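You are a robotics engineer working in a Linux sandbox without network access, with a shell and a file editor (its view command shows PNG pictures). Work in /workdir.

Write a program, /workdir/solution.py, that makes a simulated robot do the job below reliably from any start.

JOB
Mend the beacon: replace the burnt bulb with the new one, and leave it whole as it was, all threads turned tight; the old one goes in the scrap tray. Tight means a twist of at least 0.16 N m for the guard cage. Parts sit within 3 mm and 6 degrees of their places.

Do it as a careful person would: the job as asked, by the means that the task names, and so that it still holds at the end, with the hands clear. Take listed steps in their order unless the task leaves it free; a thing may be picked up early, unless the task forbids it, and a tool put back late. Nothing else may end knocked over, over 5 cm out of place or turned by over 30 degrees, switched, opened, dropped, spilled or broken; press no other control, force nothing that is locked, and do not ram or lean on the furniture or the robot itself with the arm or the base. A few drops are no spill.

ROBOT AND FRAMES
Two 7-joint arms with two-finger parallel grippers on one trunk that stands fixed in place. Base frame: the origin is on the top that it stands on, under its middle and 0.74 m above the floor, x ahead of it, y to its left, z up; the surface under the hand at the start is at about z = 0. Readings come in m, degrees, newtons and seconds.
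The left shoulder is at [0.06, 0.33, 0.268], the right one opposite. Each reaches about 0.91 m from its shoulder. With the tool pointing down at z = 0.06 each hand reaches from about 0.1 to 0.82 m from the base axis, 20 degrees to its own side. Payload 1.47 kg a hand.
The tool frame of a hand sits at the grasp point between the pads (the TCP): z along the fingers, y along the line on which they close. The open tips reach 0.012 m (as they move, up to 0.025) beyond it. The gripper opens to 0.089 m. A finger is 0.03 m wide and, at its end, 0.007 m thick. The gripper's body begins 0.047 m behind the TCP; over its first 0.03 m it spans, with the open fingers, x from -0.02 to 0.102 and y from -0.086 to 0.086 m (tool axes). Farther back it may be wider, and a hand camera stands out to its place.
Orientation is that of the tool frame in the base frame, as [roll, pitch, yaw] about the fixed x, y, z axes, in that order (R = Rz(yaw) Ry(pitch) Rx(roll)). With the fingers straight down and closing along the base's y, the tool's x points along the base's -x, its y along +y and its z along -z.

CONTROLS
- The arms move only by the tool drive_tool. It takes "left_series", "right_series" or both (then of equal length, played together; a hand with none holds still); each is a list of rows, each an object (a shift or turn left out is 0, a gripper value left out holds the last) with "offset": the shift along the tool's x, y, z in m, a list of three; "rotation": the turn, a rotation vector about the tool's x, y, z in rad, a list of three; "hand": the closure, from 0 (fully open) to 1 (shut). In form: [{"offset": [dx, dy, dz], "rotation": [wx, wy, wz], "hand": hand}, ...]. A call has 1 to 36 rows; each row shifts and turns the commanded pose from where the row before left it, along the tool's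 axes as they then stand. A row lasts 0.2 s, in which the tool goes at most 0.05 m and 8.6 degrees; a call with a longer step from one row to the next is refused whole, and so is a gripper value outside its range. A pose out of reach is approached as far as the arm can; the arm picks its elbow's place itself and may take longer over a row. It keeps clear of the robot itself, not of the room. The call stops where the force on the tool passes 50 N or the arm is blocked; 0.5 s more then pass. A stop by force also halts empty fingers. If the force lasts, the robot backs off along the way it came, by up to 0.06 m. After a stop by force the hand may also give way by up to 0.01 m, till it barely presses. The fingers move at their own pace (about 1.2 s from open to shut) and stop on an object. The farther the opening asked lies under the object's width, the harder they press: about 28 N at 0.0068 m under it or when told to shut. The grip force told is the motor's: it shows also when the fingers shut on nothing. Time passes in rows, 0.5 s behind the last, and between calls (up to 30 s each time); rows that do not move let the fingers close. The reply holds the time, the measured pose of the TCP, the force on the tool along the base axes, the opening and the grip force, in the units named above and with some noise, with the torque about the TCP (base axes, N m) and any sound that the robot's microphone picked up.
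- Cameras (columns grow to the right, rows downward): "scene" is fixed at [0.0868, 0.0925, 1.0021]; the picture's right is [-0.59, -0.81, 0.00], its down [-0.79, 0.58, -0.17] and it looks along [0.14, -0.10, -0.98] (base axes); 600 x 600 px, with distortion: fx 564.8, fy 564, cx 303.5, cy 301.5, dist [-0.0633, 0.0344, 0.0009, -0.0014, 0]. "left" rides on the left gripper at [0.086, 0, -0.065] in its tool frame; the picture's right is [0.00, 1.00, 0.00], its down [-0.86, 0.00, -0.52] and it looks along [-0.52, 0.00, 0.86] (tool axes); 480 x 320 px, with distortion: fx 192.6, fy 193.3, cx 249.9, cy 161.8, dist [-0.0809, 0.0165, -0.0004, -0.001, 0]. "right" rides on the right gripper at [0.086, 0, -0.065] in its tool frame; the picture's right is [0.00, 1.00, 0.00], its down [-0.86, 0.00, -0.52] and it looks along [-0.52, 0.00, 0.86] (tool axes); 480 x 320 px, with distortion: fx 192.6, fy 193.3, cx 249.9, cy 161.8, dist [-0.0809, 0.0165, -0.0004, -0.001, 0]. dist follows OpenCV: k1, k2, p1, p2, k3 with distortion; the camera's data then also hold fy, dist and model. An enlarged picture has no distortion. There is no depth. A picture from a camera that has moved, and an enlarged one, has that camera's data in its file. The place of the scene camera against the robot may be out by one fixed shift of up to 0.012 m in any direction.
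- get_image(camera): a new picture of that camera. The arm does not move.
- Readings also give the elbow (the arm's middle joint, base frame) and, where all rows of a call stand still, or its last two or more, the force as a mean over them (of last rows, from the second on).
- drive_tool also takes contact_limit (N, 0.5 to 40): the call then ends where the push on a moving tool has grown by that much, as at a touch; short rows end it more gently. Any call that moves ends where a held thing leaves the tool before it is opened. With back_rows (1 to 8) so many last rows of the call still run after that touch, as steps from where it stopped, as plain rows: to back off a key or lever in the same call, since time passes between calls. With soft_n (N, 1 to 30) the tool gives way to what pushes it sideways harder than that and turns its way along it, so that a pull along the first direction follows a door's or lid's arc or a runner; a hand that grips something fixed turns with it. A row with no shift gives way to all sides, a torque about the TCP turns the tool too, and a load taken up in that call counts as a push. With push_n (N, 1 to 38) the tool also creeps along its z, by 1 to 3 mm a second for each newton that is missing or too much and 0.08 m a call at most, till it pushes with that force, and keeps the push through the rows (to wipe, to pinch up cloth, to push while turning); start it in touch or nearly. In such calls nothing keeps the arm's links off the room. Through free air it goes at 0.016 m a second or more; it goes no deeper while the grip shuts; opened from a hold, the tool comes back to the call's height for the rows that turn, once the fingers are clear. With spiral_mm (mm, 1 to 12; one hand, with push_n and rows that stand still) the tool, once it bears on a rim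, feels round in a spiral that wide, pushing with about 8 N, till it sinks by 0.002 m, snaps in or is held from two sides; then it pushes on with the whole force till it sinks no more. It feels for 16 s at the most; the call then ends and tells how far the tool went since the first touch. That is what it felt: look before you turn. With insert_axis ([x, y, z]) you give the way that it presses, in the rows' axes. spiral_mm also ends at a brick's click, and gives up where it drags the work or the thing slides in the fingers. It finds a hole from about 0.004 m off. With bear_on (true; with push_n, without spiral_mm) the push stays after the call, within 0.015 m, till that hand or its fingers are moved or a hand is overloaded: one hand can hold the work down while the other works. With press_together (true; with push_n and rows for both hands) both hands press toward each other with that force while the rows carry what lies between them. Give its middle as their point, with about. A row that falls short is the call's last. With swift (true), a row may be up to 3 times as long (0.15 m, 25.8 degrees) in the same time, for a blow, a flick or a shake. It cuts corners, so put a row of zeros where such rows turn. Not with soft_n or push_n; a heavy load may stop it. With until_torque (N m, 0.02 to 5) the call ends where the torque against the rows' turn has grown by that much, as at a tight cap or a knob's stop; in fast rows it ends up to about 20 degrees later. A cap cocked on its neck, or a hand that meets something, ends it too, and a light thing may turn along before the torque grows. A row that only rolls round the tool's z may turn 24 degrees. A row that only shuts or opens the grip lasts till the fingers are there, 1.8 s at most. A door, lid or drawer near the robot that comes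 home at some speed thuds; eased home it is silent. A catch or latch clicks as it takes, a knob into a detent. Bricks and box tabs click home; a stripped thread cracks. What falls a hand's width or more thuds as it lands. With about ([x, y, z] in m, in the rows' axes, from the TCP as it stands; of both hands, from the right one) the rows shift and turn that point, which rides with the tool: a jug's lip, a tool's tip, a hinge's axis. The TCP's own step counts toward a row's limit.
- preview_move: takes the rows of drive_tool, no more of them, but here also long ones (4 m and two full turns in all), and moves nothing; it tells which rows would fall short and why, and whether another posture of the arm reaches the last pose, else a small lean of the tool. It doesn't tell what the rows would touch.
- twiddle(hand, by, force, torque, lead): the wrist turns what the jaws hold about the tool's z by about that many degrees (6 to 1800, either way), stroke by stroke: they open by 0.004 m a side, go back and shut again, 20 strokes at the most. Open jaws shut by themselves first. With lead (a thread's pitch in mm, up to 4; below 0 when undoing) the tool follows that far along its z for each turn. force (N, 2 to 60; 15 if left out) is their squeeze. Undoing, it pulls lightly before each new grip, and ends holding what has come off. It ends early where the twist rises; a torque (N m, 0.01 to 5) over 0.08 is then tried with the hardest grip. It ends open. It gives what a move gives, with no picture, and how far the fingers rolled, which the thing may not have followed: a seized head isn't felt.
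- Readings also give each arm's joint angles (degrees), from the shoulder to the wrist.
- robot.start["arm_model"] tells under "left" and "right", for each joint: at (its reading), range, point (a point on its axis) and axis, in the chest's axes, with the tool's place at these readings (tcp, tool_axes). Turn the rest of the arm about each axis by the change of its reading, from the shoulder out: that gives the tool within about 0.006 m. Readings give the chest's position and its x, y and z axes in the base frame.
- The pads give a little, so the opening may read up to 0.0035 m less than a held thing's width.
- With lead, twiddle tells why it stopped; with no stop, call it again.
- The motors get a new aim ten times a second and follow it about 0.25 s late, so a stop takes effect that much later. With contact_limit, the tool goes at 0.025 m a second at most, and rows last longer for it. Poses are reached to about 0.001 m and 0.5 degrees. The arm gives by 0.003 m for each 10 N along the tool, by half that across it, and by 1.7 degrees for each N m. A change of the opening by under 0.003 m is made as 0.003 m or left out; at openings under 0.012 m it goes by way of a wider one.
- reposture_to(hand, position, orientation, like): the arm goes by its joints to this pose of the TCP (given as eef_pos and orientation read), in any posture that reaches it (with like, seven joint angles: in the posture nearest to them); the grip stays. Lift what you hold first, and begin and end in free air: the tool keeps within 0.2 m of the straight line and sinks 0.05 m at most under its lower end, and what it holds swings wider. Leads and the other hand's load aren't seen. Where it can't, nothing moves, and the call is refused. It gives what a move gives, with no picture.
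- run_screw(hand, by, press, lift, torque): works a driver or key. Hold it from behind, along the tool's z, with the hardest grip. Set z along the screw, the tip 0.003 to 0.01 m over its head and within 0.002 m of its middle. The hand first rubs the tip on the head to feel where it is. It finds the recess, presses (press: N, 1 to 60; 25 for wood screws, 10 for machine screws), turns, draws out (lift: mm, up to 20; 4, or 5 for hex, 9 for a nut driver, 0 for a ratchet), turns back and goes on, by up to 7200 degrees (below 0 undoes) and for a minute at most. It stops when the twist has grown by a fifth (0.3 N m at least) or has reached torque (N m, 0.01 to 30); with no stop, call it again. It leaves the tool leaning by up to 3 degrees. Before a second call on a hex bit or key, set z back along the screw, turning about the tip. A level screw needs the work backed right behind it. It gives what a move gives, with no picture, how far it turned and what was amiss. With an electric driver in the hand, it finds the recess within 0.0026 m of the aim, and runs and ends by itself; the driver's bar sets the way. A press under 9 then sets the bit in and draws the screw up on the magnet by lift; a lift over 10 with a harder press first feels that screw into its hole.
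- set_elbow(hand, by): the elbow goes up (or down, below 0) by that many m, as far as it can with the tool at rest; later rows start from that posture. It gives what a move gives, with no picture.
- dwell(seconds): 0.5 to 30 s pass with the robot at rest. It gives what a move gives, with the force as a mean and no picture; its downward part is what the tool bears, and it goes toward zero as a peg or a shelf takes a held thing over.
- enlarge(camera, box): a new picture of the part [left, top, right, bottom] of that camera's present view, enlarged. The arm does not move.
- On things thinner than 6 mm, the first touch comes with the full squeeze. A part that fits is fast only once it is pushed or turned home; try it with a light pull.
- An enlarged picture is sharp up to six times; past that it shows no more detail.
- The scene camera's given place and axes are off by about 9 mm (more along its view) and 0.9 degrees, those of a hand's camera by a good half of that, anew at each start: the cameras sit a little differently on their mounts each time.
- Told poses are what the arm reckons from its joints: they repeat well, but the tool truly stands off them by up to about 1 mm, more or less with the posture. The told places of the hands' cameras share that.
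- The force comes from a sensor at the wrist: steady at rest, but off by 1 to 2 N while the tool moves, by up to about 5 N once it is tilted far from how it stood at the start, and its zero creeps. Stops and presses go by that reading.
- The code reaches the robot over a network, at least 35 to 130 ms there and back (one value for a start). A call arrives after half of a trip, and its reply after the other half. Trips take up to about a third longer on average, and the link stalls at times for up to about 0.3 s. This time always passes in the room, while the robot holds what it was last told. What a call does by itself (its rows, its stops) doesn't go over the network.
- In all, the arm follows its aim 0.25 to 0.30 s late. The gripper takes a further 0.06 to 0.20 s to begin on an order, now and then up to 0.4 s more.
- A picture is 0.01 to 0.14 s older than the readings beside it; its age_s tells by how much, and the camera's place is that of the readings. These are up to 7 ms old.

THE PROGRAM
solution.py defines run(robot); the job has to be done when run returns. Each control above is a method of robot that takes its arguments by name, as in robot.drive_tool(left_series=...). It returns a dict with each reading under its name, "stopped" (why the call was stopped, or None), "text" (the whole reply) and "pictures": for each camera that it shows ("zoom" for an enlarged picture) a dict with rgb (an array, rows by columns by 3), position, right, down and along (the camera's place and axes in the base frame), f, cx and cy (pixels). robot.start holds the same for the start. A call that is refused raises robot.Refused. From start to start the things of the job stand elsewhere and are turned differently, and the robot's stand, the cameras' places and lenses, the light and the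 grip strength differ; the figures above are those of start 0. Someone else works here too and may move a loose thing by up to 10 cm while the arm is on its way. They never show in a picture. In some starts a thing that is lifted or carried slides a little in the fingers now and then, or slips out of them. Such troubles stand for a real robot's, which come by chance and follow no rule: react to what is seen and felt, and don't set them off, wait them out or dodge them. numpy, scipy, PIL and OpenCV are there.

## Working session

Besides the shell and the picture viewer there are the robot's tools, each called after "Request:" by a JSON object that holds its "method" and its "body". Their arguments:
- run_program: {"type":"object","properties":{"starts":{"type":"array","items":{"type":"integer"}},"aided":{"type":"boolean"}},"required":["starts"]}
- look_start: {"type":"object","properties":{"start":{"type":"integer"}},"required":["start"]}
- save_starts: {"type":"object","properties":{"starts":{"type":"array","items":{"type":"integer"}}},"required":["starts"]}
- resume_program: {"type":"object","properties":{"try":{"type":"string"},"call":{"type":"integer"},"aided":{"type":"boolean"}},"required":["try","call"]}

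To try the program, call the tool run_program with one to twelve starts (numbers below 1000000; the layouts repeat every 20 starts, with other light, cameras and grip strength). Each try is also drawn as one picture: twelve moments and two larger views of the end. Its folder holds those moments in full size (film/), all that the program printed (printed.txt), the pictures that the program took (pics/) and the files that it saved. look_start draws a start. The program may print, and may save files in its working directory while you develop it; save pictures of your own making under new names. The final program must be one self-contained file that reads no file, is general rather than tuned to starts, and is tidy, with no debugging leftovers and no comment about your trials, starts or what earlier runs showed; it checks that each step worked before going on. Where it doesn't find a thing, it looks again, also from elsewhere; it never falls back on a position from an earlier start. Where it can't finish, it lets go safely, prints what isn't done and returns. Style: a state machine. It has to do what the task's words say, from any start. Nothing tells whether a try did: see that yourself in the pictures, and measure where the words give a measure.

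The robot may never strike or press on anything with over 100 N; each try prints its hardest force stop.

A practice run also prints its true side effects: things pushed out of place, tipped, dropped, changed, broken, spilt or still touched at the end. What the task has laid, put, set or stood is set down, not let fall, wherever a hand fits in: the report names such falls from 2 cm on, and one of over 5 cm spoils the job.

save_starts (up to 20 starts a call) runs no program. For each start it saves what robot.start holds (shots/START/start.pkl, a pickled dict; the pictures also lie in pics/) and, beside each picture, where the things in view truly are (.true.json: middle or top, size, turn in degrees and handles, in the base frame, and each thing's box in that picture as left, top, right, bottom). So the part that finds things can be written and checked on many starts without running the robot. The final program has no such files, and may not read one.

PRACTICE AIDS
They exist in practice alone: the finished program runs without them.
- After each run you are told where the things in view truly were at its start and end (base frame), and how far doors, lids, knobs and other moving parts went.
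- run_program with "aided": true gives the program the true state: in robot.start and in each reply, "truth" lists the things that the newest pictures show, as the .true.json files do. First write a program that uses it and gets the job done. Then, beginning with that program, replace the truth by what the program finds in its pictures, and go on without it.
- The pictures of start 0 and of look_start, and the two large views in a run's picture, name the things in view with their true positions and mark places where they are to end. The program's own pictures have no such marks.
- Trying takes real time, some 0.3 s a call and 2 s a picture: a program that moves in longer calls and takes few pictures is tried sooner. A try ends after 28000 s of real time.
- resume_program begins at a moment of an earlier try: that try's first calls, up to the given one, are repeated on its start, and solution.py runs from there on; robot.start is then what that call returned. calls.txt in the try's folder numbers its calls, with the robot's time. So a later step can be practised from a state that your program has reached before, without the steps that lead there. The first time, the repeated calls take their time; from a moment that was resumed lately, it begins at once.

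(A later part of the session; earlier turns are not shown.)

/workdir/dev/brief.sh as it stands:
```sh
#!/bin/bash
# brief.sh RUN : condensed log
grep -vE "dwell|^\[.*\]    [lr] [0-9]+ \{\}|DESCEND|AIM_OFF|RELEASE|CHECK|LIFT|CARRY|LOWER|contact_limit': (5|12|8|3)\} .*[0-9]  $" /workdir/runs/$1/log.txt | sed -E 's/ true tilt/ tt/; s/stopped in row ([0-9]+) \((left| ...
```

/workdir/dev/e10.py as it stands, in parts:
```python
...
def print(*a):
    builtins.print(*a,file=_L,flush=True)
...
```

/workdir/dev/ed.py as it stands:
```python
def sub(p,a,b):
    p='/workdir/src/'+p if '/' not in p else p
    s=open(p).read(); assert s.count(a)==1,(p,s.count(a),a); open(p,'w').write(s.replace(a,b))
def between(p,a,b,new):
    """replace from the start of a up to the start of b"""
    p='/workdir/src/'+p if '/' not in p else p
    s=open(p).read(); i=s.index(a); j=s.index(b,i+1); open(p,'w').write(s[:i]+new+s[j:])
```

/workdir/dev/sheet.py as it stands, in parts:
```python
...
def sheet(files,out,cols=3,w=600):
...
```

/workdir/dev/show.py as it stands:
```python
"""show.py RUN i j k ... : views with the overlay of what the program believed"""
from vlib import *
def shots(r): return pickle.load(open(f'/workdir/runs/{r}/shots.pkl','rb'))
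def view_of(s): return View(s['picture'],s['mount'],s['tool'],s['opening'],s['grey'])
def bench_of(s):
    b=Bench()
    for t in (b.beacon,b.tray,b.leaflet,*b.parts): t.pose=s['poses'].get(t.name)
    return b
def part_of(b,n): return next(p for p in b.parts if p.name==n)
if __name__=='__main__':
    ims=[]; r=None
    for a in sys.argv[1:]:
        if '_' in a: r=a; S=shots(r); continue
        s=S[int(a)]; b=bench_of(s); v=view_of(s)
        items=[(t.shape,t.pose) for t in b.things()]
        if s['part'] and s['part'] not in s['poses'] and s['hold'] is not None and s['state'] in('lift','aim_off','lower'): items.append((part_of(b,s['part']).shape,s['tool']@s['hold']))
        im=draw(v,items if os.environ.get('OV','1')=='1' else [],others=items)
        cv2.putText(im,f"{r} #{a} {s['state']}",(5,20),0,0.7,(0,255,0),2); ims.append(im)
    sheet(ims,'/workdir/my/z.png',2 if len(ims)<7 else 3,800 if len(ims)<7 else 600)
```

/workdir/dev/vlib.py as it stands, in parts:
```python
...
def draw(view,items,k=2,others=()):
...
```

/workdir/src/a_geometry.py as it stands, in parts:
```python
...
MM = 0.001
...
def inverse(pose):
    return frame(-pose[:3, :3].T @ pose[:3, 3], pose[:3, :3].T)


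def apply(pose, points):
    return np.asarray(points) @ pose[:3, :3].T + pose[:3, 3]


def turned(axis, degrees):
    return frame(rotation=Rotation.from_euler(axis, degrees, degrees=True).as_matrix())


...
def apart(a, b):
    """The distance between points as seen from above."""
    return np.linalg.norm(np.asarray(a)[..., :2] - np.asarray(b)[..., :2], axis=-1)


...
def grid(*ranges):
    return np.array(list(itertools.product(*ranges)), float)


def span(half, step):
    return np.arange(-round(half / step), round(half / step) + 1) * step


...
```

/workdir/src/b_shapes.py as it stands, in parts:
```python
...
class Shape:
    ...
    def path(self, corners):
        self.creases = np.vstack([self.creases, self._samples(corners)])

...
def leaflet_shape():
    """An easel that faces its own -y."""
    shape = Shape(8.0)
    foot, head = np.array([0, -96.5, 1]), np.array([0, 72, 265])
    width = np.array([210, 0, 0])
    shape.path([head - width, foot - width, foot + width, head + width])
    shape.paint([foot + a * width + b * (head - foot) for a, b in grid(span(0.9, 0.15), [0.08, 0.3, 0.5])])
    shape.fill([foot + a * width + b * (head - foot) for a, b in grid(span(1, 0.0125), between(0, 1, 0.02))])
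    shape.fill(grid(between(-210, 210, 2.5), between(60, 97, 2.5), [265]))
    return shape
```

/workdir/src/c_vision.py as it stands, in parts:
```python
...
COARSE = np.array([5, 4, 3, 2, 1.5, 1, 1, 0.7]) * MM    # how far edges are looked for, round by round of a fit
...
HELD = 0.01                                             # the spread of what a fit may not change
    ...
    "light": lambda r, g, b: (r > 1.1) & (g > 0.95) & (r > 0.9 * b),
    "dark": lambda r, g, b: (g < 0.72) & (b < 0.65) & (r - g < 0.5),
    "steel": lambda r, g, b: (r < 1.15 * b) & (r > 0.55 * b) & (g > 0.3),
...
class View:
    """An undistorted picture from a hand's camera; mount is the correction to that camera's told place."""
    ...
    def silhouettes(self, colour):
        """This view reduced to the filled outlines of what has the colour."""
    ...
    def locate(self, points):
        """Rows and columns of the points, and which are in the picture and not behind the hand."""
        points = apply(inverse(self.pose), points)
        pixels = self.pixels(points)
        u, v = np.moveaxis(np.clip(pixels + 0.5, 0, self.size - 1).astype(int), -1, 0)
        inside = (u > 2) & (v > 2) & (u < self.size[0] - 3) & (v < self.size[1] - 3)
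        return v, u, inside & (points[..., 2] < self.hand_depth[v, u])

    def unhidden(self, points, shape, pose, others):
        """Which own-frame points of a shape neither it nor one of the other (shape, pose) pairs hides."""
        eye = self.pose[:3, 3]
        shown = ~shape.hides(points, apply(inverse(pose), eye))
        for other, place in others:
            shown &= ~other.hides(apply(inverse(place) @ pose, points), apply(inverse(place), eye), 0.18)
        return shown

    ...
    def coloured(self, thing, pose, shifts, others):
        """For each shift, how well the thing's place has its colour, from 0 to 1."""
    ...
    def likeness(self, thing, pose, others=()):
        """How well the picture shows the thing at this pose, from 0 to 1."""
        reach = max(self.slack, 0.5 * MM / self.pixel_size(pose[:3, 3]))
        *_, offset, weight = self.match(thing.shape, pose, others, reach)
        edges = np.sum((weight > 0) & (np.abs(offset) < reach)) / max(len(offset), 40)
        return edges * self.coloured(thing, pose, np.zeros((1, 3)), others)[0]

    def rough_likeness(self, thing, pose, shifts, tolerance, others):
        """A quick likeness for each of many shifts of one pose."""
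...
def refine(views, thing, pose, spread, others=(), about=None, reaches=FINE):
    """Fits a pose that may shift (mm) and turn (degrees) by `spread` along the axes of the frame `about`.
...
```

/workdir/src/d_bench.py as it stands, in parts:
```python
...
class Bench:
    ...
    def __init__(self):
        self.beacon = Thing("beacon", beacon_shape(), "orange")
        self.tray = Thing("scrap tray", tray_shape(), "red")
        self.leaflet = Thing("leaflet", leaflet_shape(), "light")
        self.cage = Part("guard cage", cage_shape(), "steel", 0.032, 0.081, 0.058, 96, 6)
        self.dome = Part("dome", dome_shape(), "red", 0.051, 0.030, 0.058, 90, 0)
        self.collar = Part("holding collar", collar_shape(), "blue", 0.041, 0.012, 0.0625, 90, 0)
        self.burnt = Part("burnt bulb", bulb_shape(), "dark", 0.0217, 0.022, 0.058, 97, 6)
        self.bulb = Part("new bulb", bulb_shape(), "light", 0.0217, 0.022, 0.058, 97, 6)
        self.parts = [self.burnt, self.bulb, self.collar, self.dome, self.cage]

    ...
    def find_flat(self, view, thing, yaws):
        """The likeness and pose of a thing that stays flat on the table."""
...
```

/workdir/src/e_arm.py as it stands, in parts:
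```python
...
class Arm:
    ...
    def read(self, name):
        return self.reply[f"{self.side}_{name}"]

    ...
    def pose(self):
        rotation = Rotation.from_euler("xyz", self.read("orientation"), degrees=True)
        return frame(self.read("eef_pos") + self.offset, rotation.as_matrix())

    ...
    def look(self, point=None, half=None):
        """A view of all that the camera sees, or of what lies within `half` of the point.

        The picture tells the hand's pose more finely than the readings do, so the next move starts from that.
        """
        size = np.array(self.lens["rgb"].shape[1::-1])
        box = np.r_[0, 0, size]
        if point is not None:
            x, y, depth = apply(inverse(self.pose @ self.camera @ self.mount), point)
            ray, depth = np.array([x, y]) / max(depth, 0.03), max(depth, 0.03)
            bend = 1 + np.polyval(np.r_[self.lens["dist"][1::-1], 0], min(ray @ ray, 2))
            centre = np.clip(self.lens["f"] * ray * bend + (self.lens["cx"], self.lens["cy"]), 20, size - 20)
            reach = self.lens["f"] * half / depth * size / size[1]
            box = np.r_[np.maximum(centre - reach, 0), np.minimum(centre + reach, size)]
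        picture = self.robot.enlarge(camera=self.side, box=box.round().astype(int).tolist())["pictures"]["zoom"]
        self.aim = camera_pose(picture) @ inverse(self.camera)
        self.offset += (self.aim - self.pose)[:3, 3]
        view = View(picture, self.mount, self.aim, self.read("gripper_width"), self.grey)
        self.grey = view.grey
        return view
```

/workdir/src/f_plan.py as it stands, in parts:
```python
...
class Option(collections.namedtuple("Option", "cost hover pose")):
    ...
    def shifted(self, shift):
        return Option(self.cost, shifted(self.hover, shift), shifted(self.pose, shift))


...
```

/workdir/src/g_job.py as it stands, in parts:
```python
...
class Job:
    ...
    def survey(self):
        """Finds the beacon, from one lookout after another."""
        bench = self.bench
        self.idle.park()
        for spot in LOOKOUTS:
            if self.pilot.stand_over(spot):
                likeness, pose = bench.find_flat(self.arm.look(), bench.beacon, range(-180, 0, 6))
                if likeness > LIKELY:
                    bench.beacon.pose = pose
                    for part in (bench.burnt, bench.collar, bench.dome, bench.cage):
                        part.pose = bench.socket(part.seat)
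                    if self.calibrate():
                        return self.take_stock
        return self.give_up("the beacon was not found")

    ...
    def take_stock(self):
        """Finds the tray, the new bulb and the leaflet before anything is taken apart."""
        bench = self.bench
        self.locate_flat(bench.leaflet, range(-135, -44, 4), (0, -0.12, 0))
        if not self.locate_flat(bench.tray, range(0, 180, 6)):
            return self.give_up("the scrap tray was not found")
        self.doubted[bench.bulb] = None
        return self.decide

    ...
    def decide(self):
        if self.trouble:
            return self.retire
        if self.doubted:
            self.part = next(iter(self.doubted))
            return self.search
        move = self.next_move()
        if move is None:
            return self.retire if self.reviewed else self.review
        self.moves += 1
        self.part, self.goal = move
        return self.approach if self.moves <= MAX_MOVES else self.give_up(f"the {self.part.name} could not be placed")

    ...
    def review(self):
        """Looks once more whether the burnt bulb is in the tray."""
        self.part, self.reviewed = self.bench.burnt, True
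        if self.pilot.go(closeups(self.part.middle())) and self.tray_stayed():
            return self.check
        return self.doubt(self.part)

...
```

View /workdir/my/z.png

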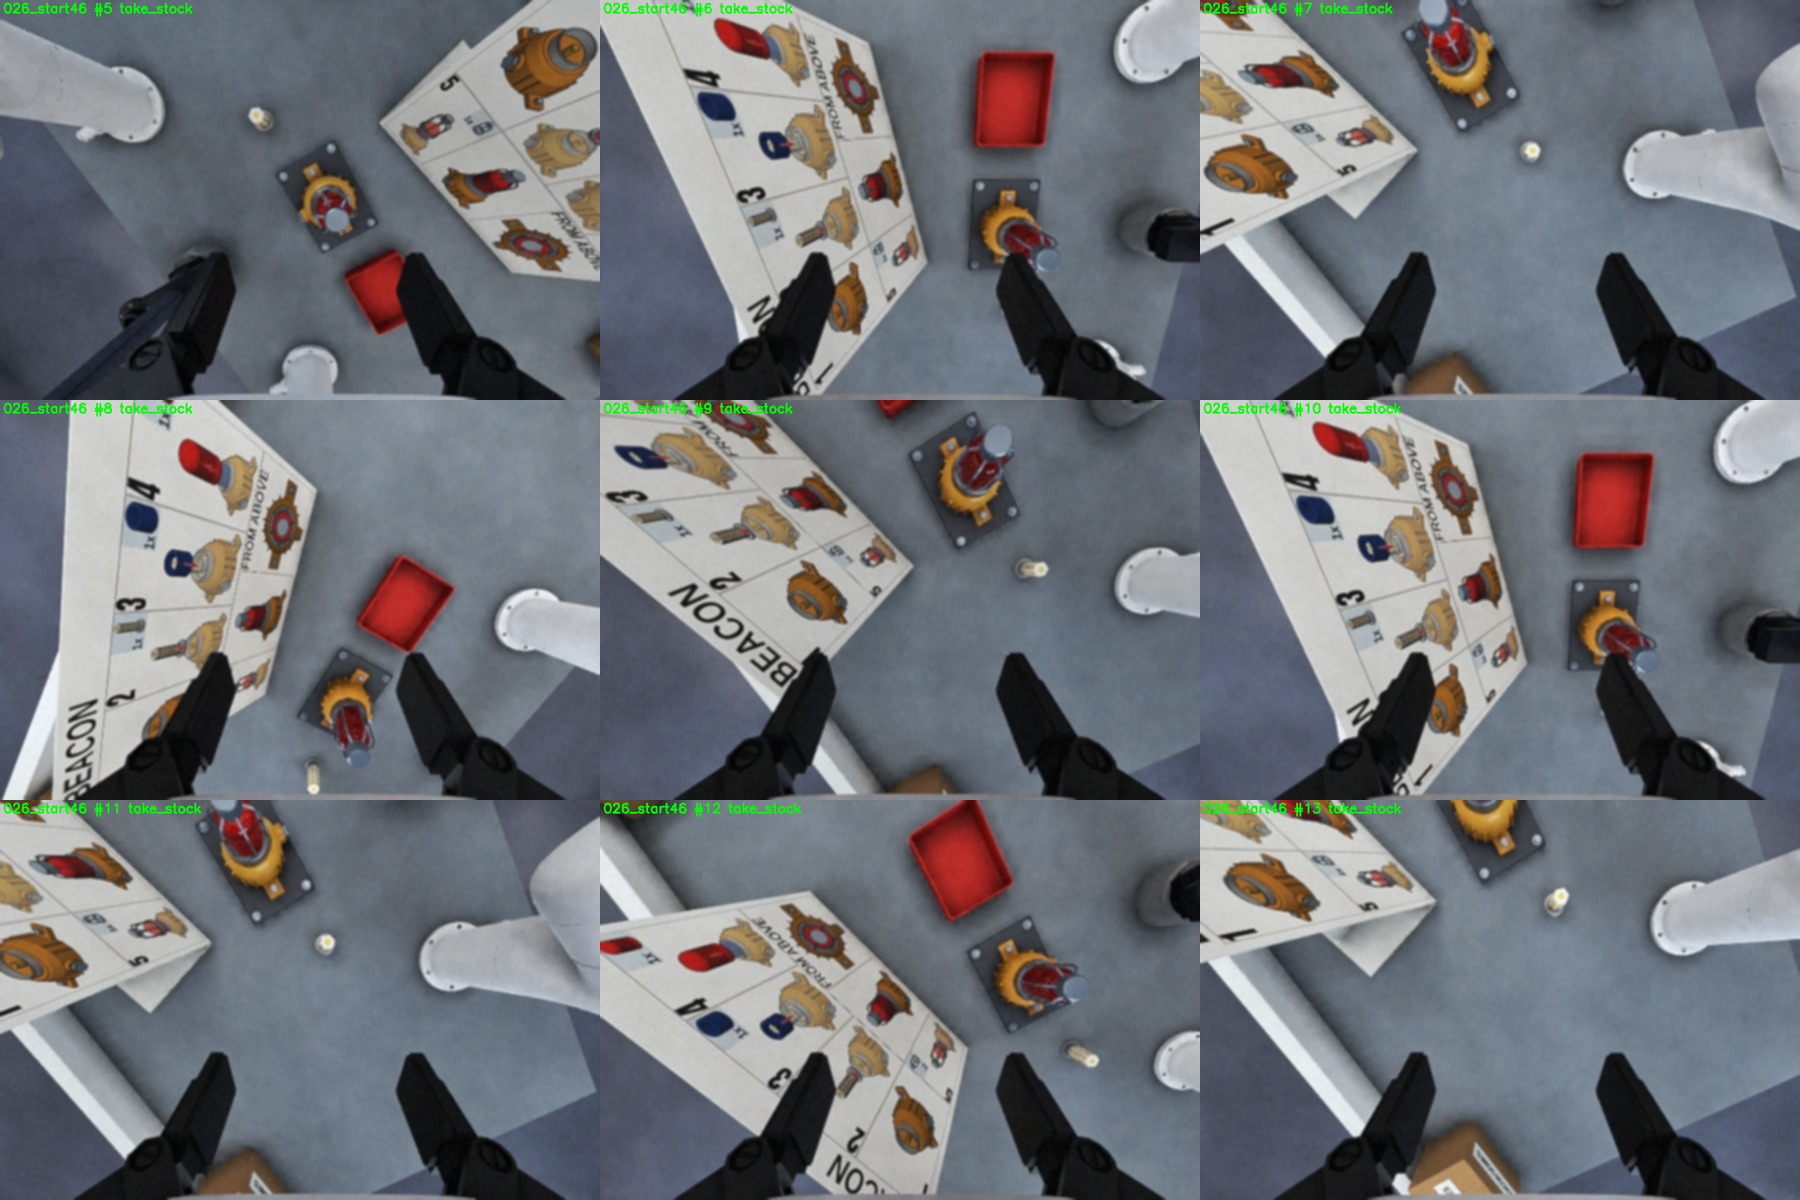

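```bash
cd /workdir/dev && cat > t1.py <<'E'
from show import *
S=shots('026_start46'); b=bench_of(S[6]); T=shifted(turned('z',-75),(0.588,-0.1,0)); ims=[]
for k in (5,6,7,8,11,12):
    v=view_of(S[k]); s=v.silhouettes('light')
    r=refine([s],b.leaflet,T,(10,10,HELD,HELD,HELD,4),reaches=2*COARSE)
    print(k,v.pose[:3,3],s.likeness(b.leaflet,T),r[0],r[1][:2,3],s.rough_likeness(b.leaflet,T,np.zeros((1,3)),0.012,()),s.coloured(b.leaflet,T,np.zeros((1,3)),()))
    s.rgb=v.rgb*0.6+v.colours['light'][...,None]*np.array([0,0,100])
    ims.append(draw(s,[(b.leaflet.shape,T)]))
sheet(ims,'/workdir/my/z.png',3,600)
E
python3 t1.py
```

```text
5 [0.3  0.09 0.42] 0.6808510638297872 0.6914893617021277 [ 0.59 -0.1 ] [0.68] [1.]
6 [ 0.48 -0.13  0.42] 0.0 0.02127659574468085 [ 0.59 -0.11] [0.01] [1.]
7 [0.3  0.18 0.43] 0.4473684210526316 0.4868421052631579 [ 0.59 -0.1 ] [0.46] [1.]
8 [ 0.5  -0.22  0.42] 0.0 0.024691358024691357 [ 0.59 -0.1 ] [0.01] [1.]
11 [0.29 0.2  0.42] 0.527027027027027 0.547945205479452 [ 0.59 -0.1 ] [0.53] [1.]
12 [ 0.45 -0.14  0.42] 0.0 0.017699115044247787 [ 0.59 -0.1 ] [0.01] [1.]
```

View /workdir/my/z.png

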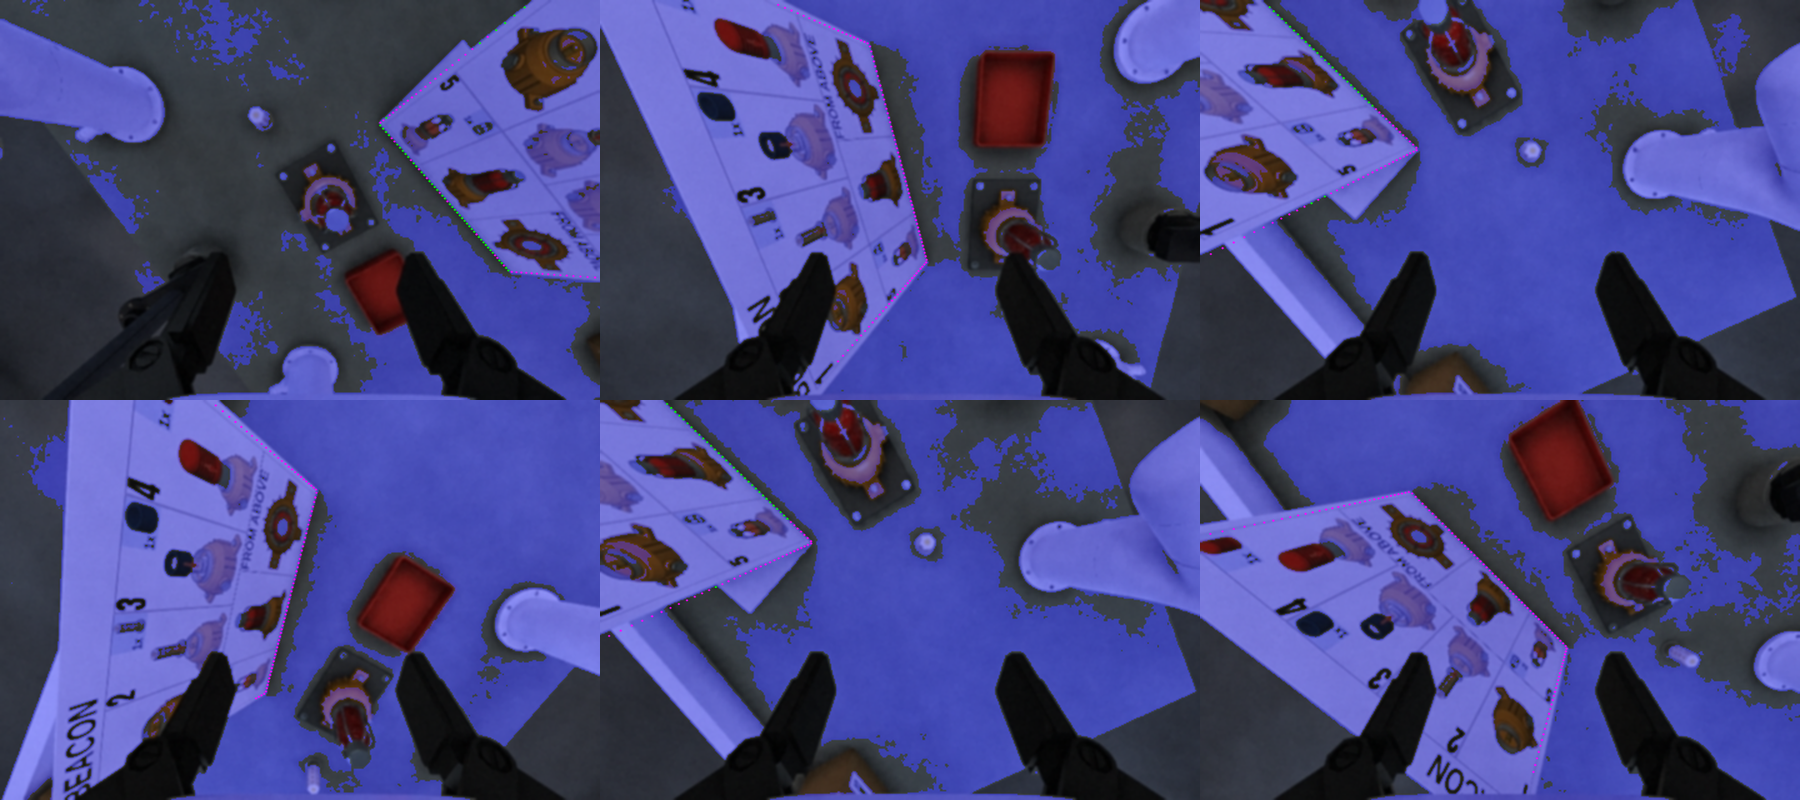

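```bash
cd /workdir/dev && cat > t2.py <<'E'
from show import *
runs=[os.path.basename(d) for d in sorted(glob.glob('/workdir/runs/02[0356]*'))]
G=grid(between(0.1,0.45,0.01),span(0.45,0.01),[0])
foot,head,width=np.array([0,-96.5,1])*MM,np.array([0,72,265])*MM,np.array([210,0,0])*MM
M=np.array([foot+a*width+b*(head-foot) for a,b in list(grid([-0.97,0.97],between(0.03,0.95,0.03)))+list(grid(span(0.95,0.03),[0.025]))])
for r in runs:
    S=shots(r); v=view_of(S[0]); vv,u,seen=v.locate(G); new=np.median(v.rgb[vv,u][seen],axis=0)
    t=next(s['truth']['leaflet'] for s in S if 'leaflet' in s['truth']); T=shifted(turned('z',t['yaw']),np.r_[t['centre'][:2],0])
    pap=[];tab=[];meds=[]
    for s in S:
        if s['state'] not in('survey','take_stock'): continue
        v=view_of(s); vv,u,seen=v.locate(apply(T,M)); 
        if seen.sum()>10: pap.append(np.percentile(v.rgb[vv,u][seen][:,0],20)/new[0])
        vv,u,seen=v.locate(G); x=v.rgb[vv,u][seen]/new; ok=(x[:,0]/x[:,2]<1.12)&(x[:,0]<1.6)
        tab.append(np.percentile(x[ok][:,0],95)); meds.append(np.median(x[:,0]))
    bs={'new bulb':[],'burnt bulb':[]}
    for s in S:
        if s['part'] in bs and s['state'] in('approach','check') and s['part'] in s['poses']:
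            b=bench_of(s); p=part_of(b,s['part']); v=view_of(s); pt=p.shape.patches[v.unhidden(p.shape.patches,p.shape,p.pose,())]
            vv,u,seen=v.locate(apply(p.pose,pt)); x=v.rgb[vv,u][seen]/new
            bs[s['part']].append(np.percentile(x[:,0],45) if s['part']=='new bulb' else np.percentile(x[:,1],55))
    print(r[4:],new.round(),'new/old %.2f'%(new[0]/S[0]['grey'][0]),'paper %.2f'%min(pap),'table95 %.2f'%max(tab),'med %.2f-%.2f'%(min(meds),max(meds)),np.array(bs['new bulb']),np.array(bs['burnt bulb']))
E
python3 t2.py
```

```text
start13 [101. 104. 110.] new/old 0.99 paper 1.49 table95 1.20 med 1.00-1.12 [1.38 2.02] [0.32 0.22 0.32]
start14 [102. 107. 116.] new/old 0.97 paper 1.50 table95 1.24 med 1.00-1.13 [1.7  1.81 1.93 1.7 ] [0.34 0.27]
start15 [121. 120. 121.] new/old 1.00 paper 1.46 table95 1.11 med 0.91-1.01 [1.5 1.8] [0.3  0.27 0.23]
start16 [106. 106. 110.] new/old 0.99 paper 1.64 table95 1.27 med 1.00-1.14 [1.75 1.96] [0.27 0.21 0.32]
start14 [100. 104. 113.] new/old 0.98 paper 1.60 table95 1.28 med 1.00-1.18 [1.69 1.98] [0.33 0.22 0.26]
start17 [113. 116. 119.] new/old 1.00 paper 1.61 table95 1.22 med 1.00-1.13 [1.72 1.76] [0.33 0.25 0.27]
start18 [115. 117. 122.] new/old 0.97 paper 1.40 table95 1.12 med 0.95-1.00 [1.59 1.68] [0.23 0.18 0.24]
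start19 [114. 116. 119.] new/old 0.98 paper 1.55 table95 1.22 med 0.98-1.14 [1.77 1.56 1.58] [0.3  0.27 0.27]
start22 [ 99. 102. 111.] new/old 0.98 paper 1.59 table95 1.24 med 0.97-1.13 [1.68 1.44] [0.28 0.2  0.24]
start40 [ 96. 102. 111.] new/old 0.99 paper 0.90 table95 1.42 med 1.00-1.31 [1.63 1.76] [0.29 0.21 0.22]
start41 [123. 129. 143.] new/old 0.98 paper 1.53 table95 1.20 med 0.97-1.10 [1.56 1.6 ] [0.3  0.18 0.3 ]
start42 [126. 128. 134.] new/old 0.98 paper 1.45 table95 1.20 med 1.00-1.10 [1.72 1.95] [0.29 0.29 0.31]
start43 [127. 129. 136.] new/old 1.00 paper 1.55 table95 1.26 med 1.00-1.18 [1.61 1.67] [0.27 0.22 0.27]
start44 [120. 124. 130.] new/old 0.97 paper 1.43 table95 1.20 med 1.00-1.08 [0.97 1.39 1.41] [0.34 0.27 0.29]
start45 [117. 116. 124.] new/old 0.99 paper 1.56 table95 1.22 med 1.00-1.12 [1.61 1.85] [0.36 0.25 0.28]
start46 [ 89.  95. 103.] new/old 0.99 paper 1.71 table95 1.39 med 1.00-1.28 [] []
start47 [124. 125. 128.] new/old 0.98 paper 1.56 table95 1.21 med 1.00-1.13 [1.76 1.69] [0.27 0.24 0.26]
start48 [113. 117. 124.] new/old 0.98 paper 1.57 table95 1.12 med 0.98-1.03 [1.67 1.76] [0.32 0.31 0.24]
start49 [104. 107. 115.] new/old 0.99 paper 1.59 table95 1.15 med 0.97-1.08 [1.63 1.89] [0.28 0.24 0.24]
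start50 [104. 107. 113.] new/old 0.98 paper 1.36 table95 1.35 med 0.99-1.24 [1.89 1.92] [0.31 0.23 0.31]
start51 [116. 121. 127.] new/old 0.99 paper 1.58 table95 1.16 med 0.90-1.05 [1.63 1.81] [0.29 0.29 0.27]
```

```bash
cd /workdir/dev && cat > t2.py <<'E'
from show import *
runs=[os.path.basename(d) for d in sorted(glob.glob('/workdir/runs/02[0356]*'))]
G=grid(between(0.1,0.45,0.01),span(0.45,0.01),[0])
foot,head,width=np.array([0,-96.5,1])*MM,np.array([0,72,265])*MM,np.array([210,0,0])*MM
M=np.array([foot+a*width+b*(head-foot) for a,b in list(grid([-0.95,0.95],between(0.05,0.6,0.03)))+list(grid(span(0.95,0.03),[0.035]))])
R=np.array(list(grid(span(0.23,0.01),[-0.11,-0.13,-0.16],[0]))+list(grid([-0.24,0.24],between(-0.12,-0.03,0.01),[0])))
for r in runs:
    S=shots(r)
    t=next(s['truth']['leaflet'] for s in S if 'leaflet' in s['truth']); T=shifted(turned('z',t['yaw']),np.r_[t['centre'][:2],0])
    pap=[];tab=[];rim=[];meds=[];whole=[]
    for s in S:
        if s['state'] not in('survey','take_stock'): continue
        v=view_of(s); vv,u,seen=v.locate(G); new=np.median(v.rgb[vv,u][seen],axis=0); x=v.rgb[vv,u][seen]/new; ok=(x[:,0]/x[:,2]<1.1)&(x[:,0]<1.4)
        tab.append(np.percentile(x[ok][:,0],97)); meds.append(new[0]); whole.append(np.median(v.rgb[np.isinf(v.hand_depth)][:,0])/new[0])
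        vv,u,seen=v.locate(apply(T,M)); 
        if seen.sum()>10: pap.append(np.percentile(v.rgb[vv,u][seen][:,0],15)/new[0])
        vv,u,seen=v.locate(apply(T,R)); 
        if seen.sum()>10: rim.append(np.percentile(v.rgb[vv,u][seen][:,0],85)/new[0])
    print(r[4:],'paper',np.array(pap),'table97 %.2f'%max(tab),'rim %.2f'%max(rim),'whole %.2f-%.2f'%(min(whole),max(whole)))
E
python3 t2.py
```

```text
start13 paper [1.68 1.62 1.82 1.62 1.65] table97 1.13 rim 1.05 whole 0.99-1.04
start14 paper [1.74 1.67 1.75 1.63 1.61] table97 1.12 rim 1.03 whole 0.99-1.05
start15 paper [1.62 1.66 1.67 1.68 1.66] table97 1.11 rim 1.05 whole 1.00-1.05
start16 paper [1.2  1.71 1.75 1.59 1.61] table97 1.14 rim 1.06 whole 0.99-1.04
start14 paper [1.76 1.7  1.67 1.67 1.73 1.69 1.75 1.71] table97 1.12 rim 1.30 whole 0.99-1.09
start17 paper [1.47 1.61 1.65 1.62 1.58] table97 1.12 rim 1.06 whole 1.00-1.06
start18 paper [1.62 1.74 1.76 1.68 1.67] table97 1.15 rim 1.05 whole 1.02-1.07
start19 paper [1.6  1.66 1.55 1.57 1.54] table97 1.16 rim 1.06 whole 1.01-1.03
start22 paper [1.3  1.71 1.62 1.62 1.64 1.63 1.66] table97 1.12 rim 1.03 whole 1.02-1.07
start40 paper [1.15 1.59 1.67 1.57 1.64 0.78 1.65 1.64 1.59 1.56 1.61] table97 1.15 rim 1.30 whole 0.96-1.08
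start41 paper [1.2  1.55 1.5  1.58 1.52] table97 1.11 rim 1.06 whole 1.01-1.03
start42 paper [1.55 1.63 1.61 1.57 1.57] table97 1.15 rim 1.00 whole 1.02-1.06
start43 paper [1.59 1.49 1.56 1.49 1.47 1.48] table97 1.08 rim 1.03 whole 1.00-1.01
start44 paper [1.56 1.58 1.53 1.58 1.59] table97 1.14 rim 1.05 whole 1.03-1.09
start45 paper [1.01 1.58 1.65 1.64 1.58 1.6 ] table97 1.13 rim 1.05 whole 0.97-1.03
start46 paper [1.7  1.67 1.45 1.62 1.5  1.52 1.46 1.64 1.55 1.63 1.62 1.51] table97 1.14 rim 1.12 whole 0.99-1.07
start47 paper [1.67 1.68 1.68 1.61 1.57] table97 1.10 rim 1.06 whole 1.01-1.04
start48 paper [1.52 1.59 1.47 1.57 1.59 1.64] table97 1.12 rim 1.06 whole 1.01-1.06
start49 paper [1.69 1.71 1.67 1.71 1.68 1.66] table97 1.10 rim 1.06 whole 1.01-1.04
start50 paper [1.62 1.73 1.74 1.71 1.65] table97 1.13 rim 1.06 whole 1.01-1.07
start51 paper [1.63 1.66 1.64 1.68 1.64] table97 1.12 rim 1.06 whole 1.01-1.06
```

```bash
cd /workdir/dev && python3 - <<'E'
from ed import *
sub('c_vision.py','''    "dark": lambda''','''    "paper": lambda r, g, b: (r > 1.3) & (g > 1.2) & (b > 1.05),
    "dark": lambda''')
sub('d_bench.py','leaflet_shape(), "light")','leaflet_shape(), "paper")')
sub('e_arm.py','''        view = View(picture, self.mount, self.aim, self.read("gripper_width"), self.grey)
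        self.grey = view.grey
''','''        view = View(picture, self.mount, self.aim, self.read("gripper_width"), None if point is None else self.grey)
        self.grey = view.grey if self.grey is None else self.grey
''')
E
cat > t3.py <<'E'
from show import *
from scipy.optimize import minimize
runs=[os.path.basename(d) for d in sorted(glob.glob('/workdir/runs/02[0356]*'))]
D=[]
for r in runs:
    S=shots(r); t=next(s['truth']['leaflet'] for s in S if 'leaflet' in s['truth']); T=shifted(turned('z',t['yaw']),np.r_[t['centre'][:2],0])
    for s in [s for s in S if s['state']=='take_stock'][:3]:
        v=View(s['picture'],s['mount'],s['tool'],s['opening']).silhouettes('paper'); D.append((v.edge_distances.min(axis=0),v.hand_depth,v.pose,v.focal,v.centre,v.size,T))
print(t)
def cost(x):
    foot,head,width=np.array([0,x[0],1])*MM,np.array([0,x[1],265])*MM,np.array([x[2],0,0])*MM
    M=np.array([foot+a*width+b*(head-foot) for a,b in list(grid([-1,1],between(0,1,0.03)))+list(grid(span(1,0.04),[0]))]); c=[]
    for d,hd,pose,f,cen,size,T in D:
        P=apply(inverse(pose)@T,M); px=cen+f*P[:,:2]/P[:,2:]; ok=(P[:,2]>0.05)&(px>5).all(1)&(px<size-5).all(1); px=px[ok]; ok=np.isinf(hd[px[:,1].astype(int),px[:,0].astype(int)])
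        q=px[ok].astype(np.float32)
        if len(q): c.append(np.minimum(cv2.remap(d,q[:,:1].copy(),q[:,1:].copy(),cv2.INTER_LINEAR).ravel(),6))
    return np.concatenate(c).mean()
print(cost([-96.5,72,210]))
for x0 in ([-96.5,72,210],[-96.5,50,210]):
    r=minimize(cost,x0,method='Nelder-Mead',options=dict(xatol=0.1,fatol=1e-4)); print(r.x,r.fun)
E
python3 t3.py
```

```text
{'name': 'leaflet', 'centre': [0.613, -0.042, 0.133], 'size': [0.42, 0.193, 0.265], 'yaw': -106.0, 'tilt': 0, 'foot_top_z': [0.0, 0.265]}
1.4625312
[-93.36  52.58 211.07] 0.5794703364372253
[-93.42  53.31 211.22] 0.5803260803222656
```

```bash
cd /workdir/dev && python3 - <<'E'
from ed import *
sub('b_shapes.py','''np.array([0, -96.5, 1]), np.array([0, 72, 265])
    width = np.array([210, 0, 0])''','''np.array([0, -94, 1]), np.array([0, 53, 265])
    width = np.array([211, 0, 0])''')
sub('b_shapes.py','between(60, 97, 2.5)','between(53, 97, 2.5)')
E
cat > t4.py <<'E'
from show import *
runs=[os.path.basename(d) for d in sorted(glob.glob('/workdir/runs/02[0356]*'))]
for r in runs:
    S=shots(r); t=next(s['truth']['leaflet'] for s in S if 'leaflet' in s['truth']); out=[]; t0=time.time()
    for s in [s for s in S if s['state']=='take_stock']:
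        b=bench_of(s); v=View(s['picture'],s['mount'],s['tool'],s['opening'])
        q,P=b.find_flat(v,b.leaflet,range(-135,-44,4))
        out.append(f"{q:.2f}({1000*apart(P[:3,3],t['centre']):.0f})" if P is not None else '-')
    print(r[4:],' '.join(out),'%.1fs'%((time.time()-t0)/len(out)),flush=True)
E
python3 t4.py
```

```text
start13 0.95(5) 0.95(1) 1.00(4) 0.84(4) 2.1s
start14 0.87(1) 1.00(0) 0.87(1) 0.86(2) 2.8s
start15 0.91(2) 1.00(1) 0.87(2) 0.95(3) 2.3s
start16 0.92(2) 1.00(1) 1.00(3) 0.84(3) 2.5s
start14 0.87(1) 1.00(1) 0.55(35) 0.97(3) 1.00(2) 0.88(2) 0.47(639) 2.9s
start17 1.00(5) 0.97(1) 1.00(5) 1.00(3) 2.4s
start18 0.95(1) 0.97(1) 1.00(2) 0.64(2) 2.8s
start19 1.00(2) 1.00(2) 0.87(4) 0.95(2) 2.1s
start22 0.99(1) 1.00(1) 1.00(2) 1.00(1) 0.96(0) 0.60(2) 3.6s
start40 0.97(1) 0.58(49) 0.96(1) 0.71(1) 0.83(142) 0.95(2) 0.91(2) 0.96(0) 0.98(2) 0.85(4) 2.5s
start41 1.00(1) 0.97(0) 1.00(2) 0.92(22) 3.0s
start42 1.00(2) 1.00(2) 1.00(3) 0.64(2) 3.1s
start43 0.95(5) 1.00(2) 0.96(4) 0.97(4) 0.96(3) 2.6s
start44 0.97(1) 0.95(0) 0.97(2) 0.98(4) 2.4s
start45 0.78(16) 0.96(0) 1.00(0) 0.97(2) 0.57(1) 2.6s
start46 0.86(1) 1.00(1) 0.70(1) 0.97(1) 0.97(2) 1.00(0) 0.71(1) 0.96(1) 0.61(1) 0.95(1) 0.95(2) 2.9s
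start47 1.00(2) 1.00(3) 1.00(2) 0.80(4) 2.7s
start48 0.97(1) 0.97(2) 0.99(1) 0.96(0) 0.95(0) 3.4s
start49 1.00(1) 1.00(1) 1.00(1) 0.91(1) 0.96(2) 3.4s
start50 1.00(5) 0.94(2) 1.00(5) 0.69(41) 2.7s
start51 1.00(1) 0.97(1) 1.00(1) 0.68(109) 3.2s
```

```bash
cd /workdir && sed -n '/TIGHTEN guard cage TIGHTEN/,/REVIEW/p' runs/026_start47/log.txt | cut -c1-150 | tail -22; dev/brief.sh 026_start47 150 | grep -A12 UNSCREW | head -20; dev/brief.sh 026_start44 170 | grep -A9 -B6 CHANGE_ARM
```

```text
[279  526.6]    l 12 {} p=(289.7 0.6 164.1) F=[-0.6, -0.4, 0.9] Tz=-0.01 w=0.054 j7=108.0 e=0.56  
[280  528.0]    l 1 {} p=(289.8 0.8 164.0) F=[0.9, -1.5, 2.2] Tz=0.0 w=0.032 j7=107.5 e=0.56  
[281  532.5]    l 19 {'push_n': 4, 'until_torque': 0.12} p=(289.6 0.4 162.8) F=[0.9, -3.1, 2.7] Tz=-0.01 w=0.032 j7=-111.5 e=0.57  
[282  533.7]    l 1 {} p=(289.4 1.4 161.7) F=[-0.5, -0.7, 0.8] Tz=-0.01 w=0.054 j7=-111.6 e=0.57  
[283  536.7]    l 12 {} p=(289.3 1.2 162.7) F=[-0.6, 0.1, 1.1] Tz=-0.01 w=0.054 j7=108.2 e=0.56  
[284  538.2]    l 1 {} p=(289.7 1.0 162.9) F=[1.2, -1.3, 1.2] Tz=0.01 w=0.032 j7=108.1 e=0.56  
[285  542.0]    l 19 {'push_n': 4, 'until_torque': 0.12} p=(289.6 0.2 162.1) F=[0.1, -1.1, 1.9] Tz=-0.21 w=0.032 j7=-58.6 e=0.56 stopped in row 16 (le
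[286  542.8]    l 1 {} p=(289.7 0.4 162.2) F=[-0.1, -0.6, 1.4] Tz=0.16 w=0.032 j7=-62.0 e=0.56  
[287  543.7]    l 1 {} p=(289.7 0.4 162.2) F=[-0.2, -0.3, 1.2] Tz=0.14 w=0.032 j7=-65.9 e=0.56  
[288  544.5]    l 1 {} p=(289.9 0.6 162.1) F=[-0.3, -0.1, 1.0] Tz=0.12 w=0.0315 j7=-70.0 e=0.57  
[289  545.3]    l 1 {} p=(289.9 0.7 162.2) F=[-0.6, -0.7, 1.1] Tz=0.26 w=0.0315 j7=-73.9 e=0.57  
[290  546.4]    dwell (289.9 0.7 162.2) (420.1 -580.2 359.8)
[291  547.2]    l 1 {} p=(290.0 0.7 162.2) F=[-0.6, -0.7, 1.0] Tz=0.27 w=0.0315 j7=-75.6 e=0.57  
[292  548.0]    l 1 {} p=(290.0 0.7 162.2) F=[-0.1, -0.7, 0.7] Tz=0.27 w=0.0315 j7=-77.5 e=0.57  
[293  548.9]    l 1 {} p=(290.0 0.7 162.1) F=[-0.1, -0.5, 1.0] Tz=0.26 w=0.0315 j7=-79.7 e=0.57  
[294  549.7]    l 1 {} p=(290.0 0.7 162.1) F=[-0.2, -0.6, 1.2] Tz=0.26 w=0.0315 j7=-81.7 e=0.57  
[295  550.5]    l 1 {} p=(290.5 0.9 162.0) F=[0.0, -0.7, 0.7] Tz=0.38 w=0.0312 j7=-83.4 e=0.57  
[296  551.7]    l 1 {} p=(289.3 0.6 162.0) F=[-0.3, -0.7, 1.1] Tz=0.0 w=0.0535 j7=-83.8 e=0.57  
[297  554.2]    l 9 {} p=(289.6 1.1 237.3) F=[-0.6, -0.3, 0.6] Tz=-0.01 w=0.0535 j7=-85.2 e=0.56  
[297  554.2] CHECK guard cage TIGHTEN left elbow (27.8 327.1 563.9)
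[298  554.2]   confirm #54 0.6s guard cage 0.67 (290.5 0.8 106.0) tilt 0.1 yaw -93 ERR (0.5 0.8 -0.0) true tilt 0 yaw 147.0
[298  554.2] REVIEW guard cage TIGHTEN left elbow (27.8 327.1 563.9)
[ 41   75.0] UNSCREW guard cage TABLE left elbow (35.0 299.8 563.1)
[ 69  136.6]    l 16 {'cl': 12} p=(290.4 1.8 223.6) F=[-0.3, -0.6, 0.3] Tz=0.0 w=0.0232 j7=111.9 e=0.54 STOP10 the held thing left 
[ 69  136.6] UPSET guard cage TABLE left elbow (-47.1 254.0 535.1) the part has left the fingers
[ 69  136.6] RECOVER guard cage TABLE left elbow (-47.1 254.0 535.1)
[ 71  139.9] SEARCH guard cage TABLE left elbow (-52.0 258.1 533.9)
[ 74  142.6]   candidates #12 3.7s guard cage [0] 0.40 (290.7 1.8 106.7) tilt 1.1 yaw 13 ERR (0.7 1.8 -5.3) tt 0 yaw -47.0 | 0.33 (280.4 6.7 143.0) ti
[ 75  142.6]   confirm #13 0.6s guard cage 0.66 (290.5 1.3 108.9) tilt 0.5 yaw 13 ERR (0.5 1.3 -3.1) tt 0 yaw -47.0
[ 81  154.5]   pinpoint #15 0.5s guard cage 0.71 (290.4 0.8 112.1) tilt 0.2 yaw 13 ERR (0.4 0.8 0.1) tt 0 yaw -47.0
[ 81  154.5] APPROACH guard cage TABLE left elbow (7.0 305.0 559.9)
[ 84  157.5]   confirm #16 0.6s guard cage 0.74 (290.2 0.7 111.8) tilt 0.2 yaw 13 ERR (0.2 0.7 -0.2) tt 0 yaw -47.0
[ 87  163.5] UNSCREW guard cage TABLE left elbow (22.1 292.8 561.0)
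[ 92  174.0]    l 7 {'cl': 8} p=(290.4 1.6 168.8) F=[0.0, -0.2, 0.7] Tz=0.0 w=0.032 j7=106.5 e=0.55 STOP5 o 
[100  191.6]   in_hand #17 1.6s guard cage 0.76 hold (-0.4 0.1 104.3) swing 0.1 | (290.0 1.7 197.5) tilt 0.2 yaw 120 ERR (0.0 0.7 -0.5) tt 0 yaw -180.
[103  197.4]   in_hand #18 1.0s guard cage 0.72 hold (-0.5 0.0 104.4) swing 0.1 | (319.2 200.1 157.9) tilt 0.4 yaw 107 ERR (0.2 0.1 -0.1) tt 0 yaw 168
[108  214.0]    l 23 {'cl': 3} p=(320.3 199.5 104.6) F=[0.1, -0.8, 1.2] Tz=0.0 w=0.0315 j7=71.2 e=0.55 STOP18  
[111  217.6]   confirm #19 0.3s guard cage 0.71 (320.9 200.4 47.6) tilt 0.2 yaw 107 ERR (-0.1 0.4 -0.4) tt 0 yaw 168.0
[111  217.6] APPROACH dome TABLE left elbow (-79.0 298.1 529.0)
[115  222.5]   confirm #20 0.1s dome 0.81 (290.6 0.2 95.6) tilt 0.2 yaw -90 ERR (0.6 1.2 0.6) tt 0 yaw -88.0
[121  233.4]   in_hand #21 0.4s dome 0.90 hold (0.4 -0.2 73.0) swing 0.2 | (290.4 1.0 148.0) tilt 0.2 yaw -90 ERR (0.4 -0.0 0.0) tt 0 yaw -87.0
[124  237.4]   in_hand #22 0.4s dome 0.85 hold (0.6 -0.2 73.4) swing 0.2 | (420.0 60.2 147.0) tilt 0.2 yaw -90 ERR (0.0 0.2 0.0) tt 0 yaw -86.0
[149  298.1] APPROACH new bulb SOCKET left elbow (-141.9 525.9 363.8)
[150  298.1]    preview: left hand would fall short: row 8 (row 8: joint 2, 4 at its end (1 is at the shoulder); short by 0.02 m and 0.0 degrees; another posture of the a
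[151  298.1]    preview: left hand would fall short: row 9 (row 9: joint 2, 4 at its end (1 is at the shoulder); short by 0.02 m and 0.0 degrees; another posture of the a
[152  298.1]    preview: left hand would fall short: row 16 (row 16: joint 2, 4 at its end (1 is at the shoulder); short by 0.02 m and 0.0 degrees; another posture of the
[153  298.1]    preview: left hand would fall short: row 17 (row 17: joint 2, 4 at its end (1 is at the shoulder); short by 0.02 m and 0.0 degrees; another posture of the
[154  298.1]    preview: left hand would fall short: row 24 (row 24: joint 2, 4 at its end (1 is at the shoulder); short by 0.02 m and 0.0 degrees; another posture of the
[154  298.1] CHANGE_ARM new bulb SOCKET left elbow (-141.9 525.9 363.8)
[157  306.8]    l 0 {'hand': 'left', 'position': [0.4202, 0.5806, 0.3604], 'orientation': [180.0, 0.0, -29.7], 'like': [69.2, -52.1, -36.5, 125.4, -28.4, 99.3, -140.2]} p
[161  315.7] CALIBRATE new bulb SOCKET right elbow (169.1 -232.0 526.9)
[173  332.6]   calibrate #37 0.3s 4 views 0.73 mount (-1.8 -3.3 3.7) [-0.01  0.65 -0.41] beacon (340.0 149.6 0.0) tilt 0.0 yaw -90
[173  332.6] APPROACH new bulb SOCKET right elbow (117.0 -187.1 523.0)
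[178  339.4]   confirm #38 0.3s new bulb 0.72 (214.7 290.4 29.5) tilt 0.4 yaw 47 ERR (-0.3 -0.6 0.5) tt 0 yaw -73.0
[182  345.0]   between_jaws #39 0.0s new bulb 0.74 (214.9 290.4 29.1) tilt 0.6 yaw 47 ERR (-0.1 -0.6 0.1) tt 0 yaw -73.0
[185  349.1]   in_hand #40 0.8s new bulb 0.73 hold (0.3 0.0 46.8) swing 0.1 | (214.4 289.9 58.9) tilt 0.1 yaw 47 ERR (0.4 -0.1 -0.1) tt 0 yaw -73.0
[188  354.9]   in_hand #41 0.9s new bulb 0.68 hold (0.3 -0.0 46.9) swing 0.1 | (340.8 149.8 138.5) tilt 0.4 yaw 30 ERR (0.8 -0.2 -0.5) tt 0 yaw -90.0
[188  354.9]   sight_beacon #41 0.0s (340.3 149.9 0.0) tilt 0.0 yaw -90
--
[234  441.5] APPROACH guard cage SOCKET right elbow (113.1 -195.9 529.2)
[236  443.1]    preview: right hand would fall short: row 8, 9 (row 8: the arm is stretched; short by 0.018 m and 1.0 degrees; no clear posture reaches the last pose from
[237  443.1]    preview: right hand would fall short: row 8, 9 (row 8: the arm is stretched; short by 0.018 m and 4.0 degrees; no clear posture reaches the last pose from
[238  443.1]    preview: right hand would fall short: row 14, 15, 16, 17 (row 14: the arm is stretched; short by 0.005 m and 2.0 degrees; no clear posture reaches the las
[239  443.1]    preview: right hand would fall short: row 21, 22, 23, 24, 25 (row 21: the arm is stretched; short by 0.009 m and 7.0 degrees; no clear posture reaches the
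[240  443.1]    preview: right hand would fall short: row 9, 10 (row 9: the arm is stretched; short by 0.02 m and 6.0 degrees; no clear posture reaches the last pose from
[240  443.1] CHANGE_ARM guard cage SOCKET right elbow (113.1 -195.9 529.2)
[243  454.2]    r 0 {'hand': 'right', 'position': [0.4208, -0.5798, 0.3606], 'orientation': [-180.0, 0.2, 0.0], 'like': [41.4, 2.9, 5.1, 82.8, -0.3, 94.2, -133.5]} p=(421
[243  454.2] APPROACH guard cage SOCKET left elbow (63.9 351.1 564.9)
[247  459.3]   confirm #53 0.3s guard cage 0.73 (340.7 359.9 47.9) tilt 0.2 yaw -157 ERR (-1.3 -0.1 -0.1) tt 0 yaw -37.0
[251  465.1]   between_jaws #54 0.0s guard cage 0.73 (341.2 359.7 48.5) tilt 0.1 yaw -157 ERR (-0.8 -0.3 0.5) tt 0 yaw -37.0
[254  468.9]   in_hand #55 1.0s guard cage 0.77 hold (0.3 -0.3 105.3) swing 0.3 | (340.9 359.3 78.4) tilt 0.1 yaw -157 ERR (-1.1 -0.7 0.4) tt 0 yaw -37.0
[257  475.4]   in_hand #56 1.6s guard cage 0.75 hold (0.2 -0.4 105.2) swing 0.4 | (339.4 150.3 210.8) tilt 0.5 yaw -150 ERR (-0.6 0.3 -0.2) tt 0 yaw -30.0
[257  475.4]   sight_beacon #56 0.1s (339.2 150.4 0.0) tilt 0.0 yaw -90
[260  490.5]    l 25 {'cl': 3} p=(339.5 150.3 169.6) F=[1.0, -0.5, -1.9] Tz=-0.01 w=0.0316 j7=22.1 e=0.55 STOP19  
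[263  494.3]   confirm #57 0.7s guard cage 0.71 (339.2 149.7 112.2) tilt 0.2 yaw -151 ERR (-0.8 -0.3 0.2) tt 0 yaw -31.0
```

```bash
cd /workdir/dev && python3 show.py 026_start50 16 18 026_start42 14 023_start17 47 023_start19 51 026_start40 20
```

```text
(no output)
```

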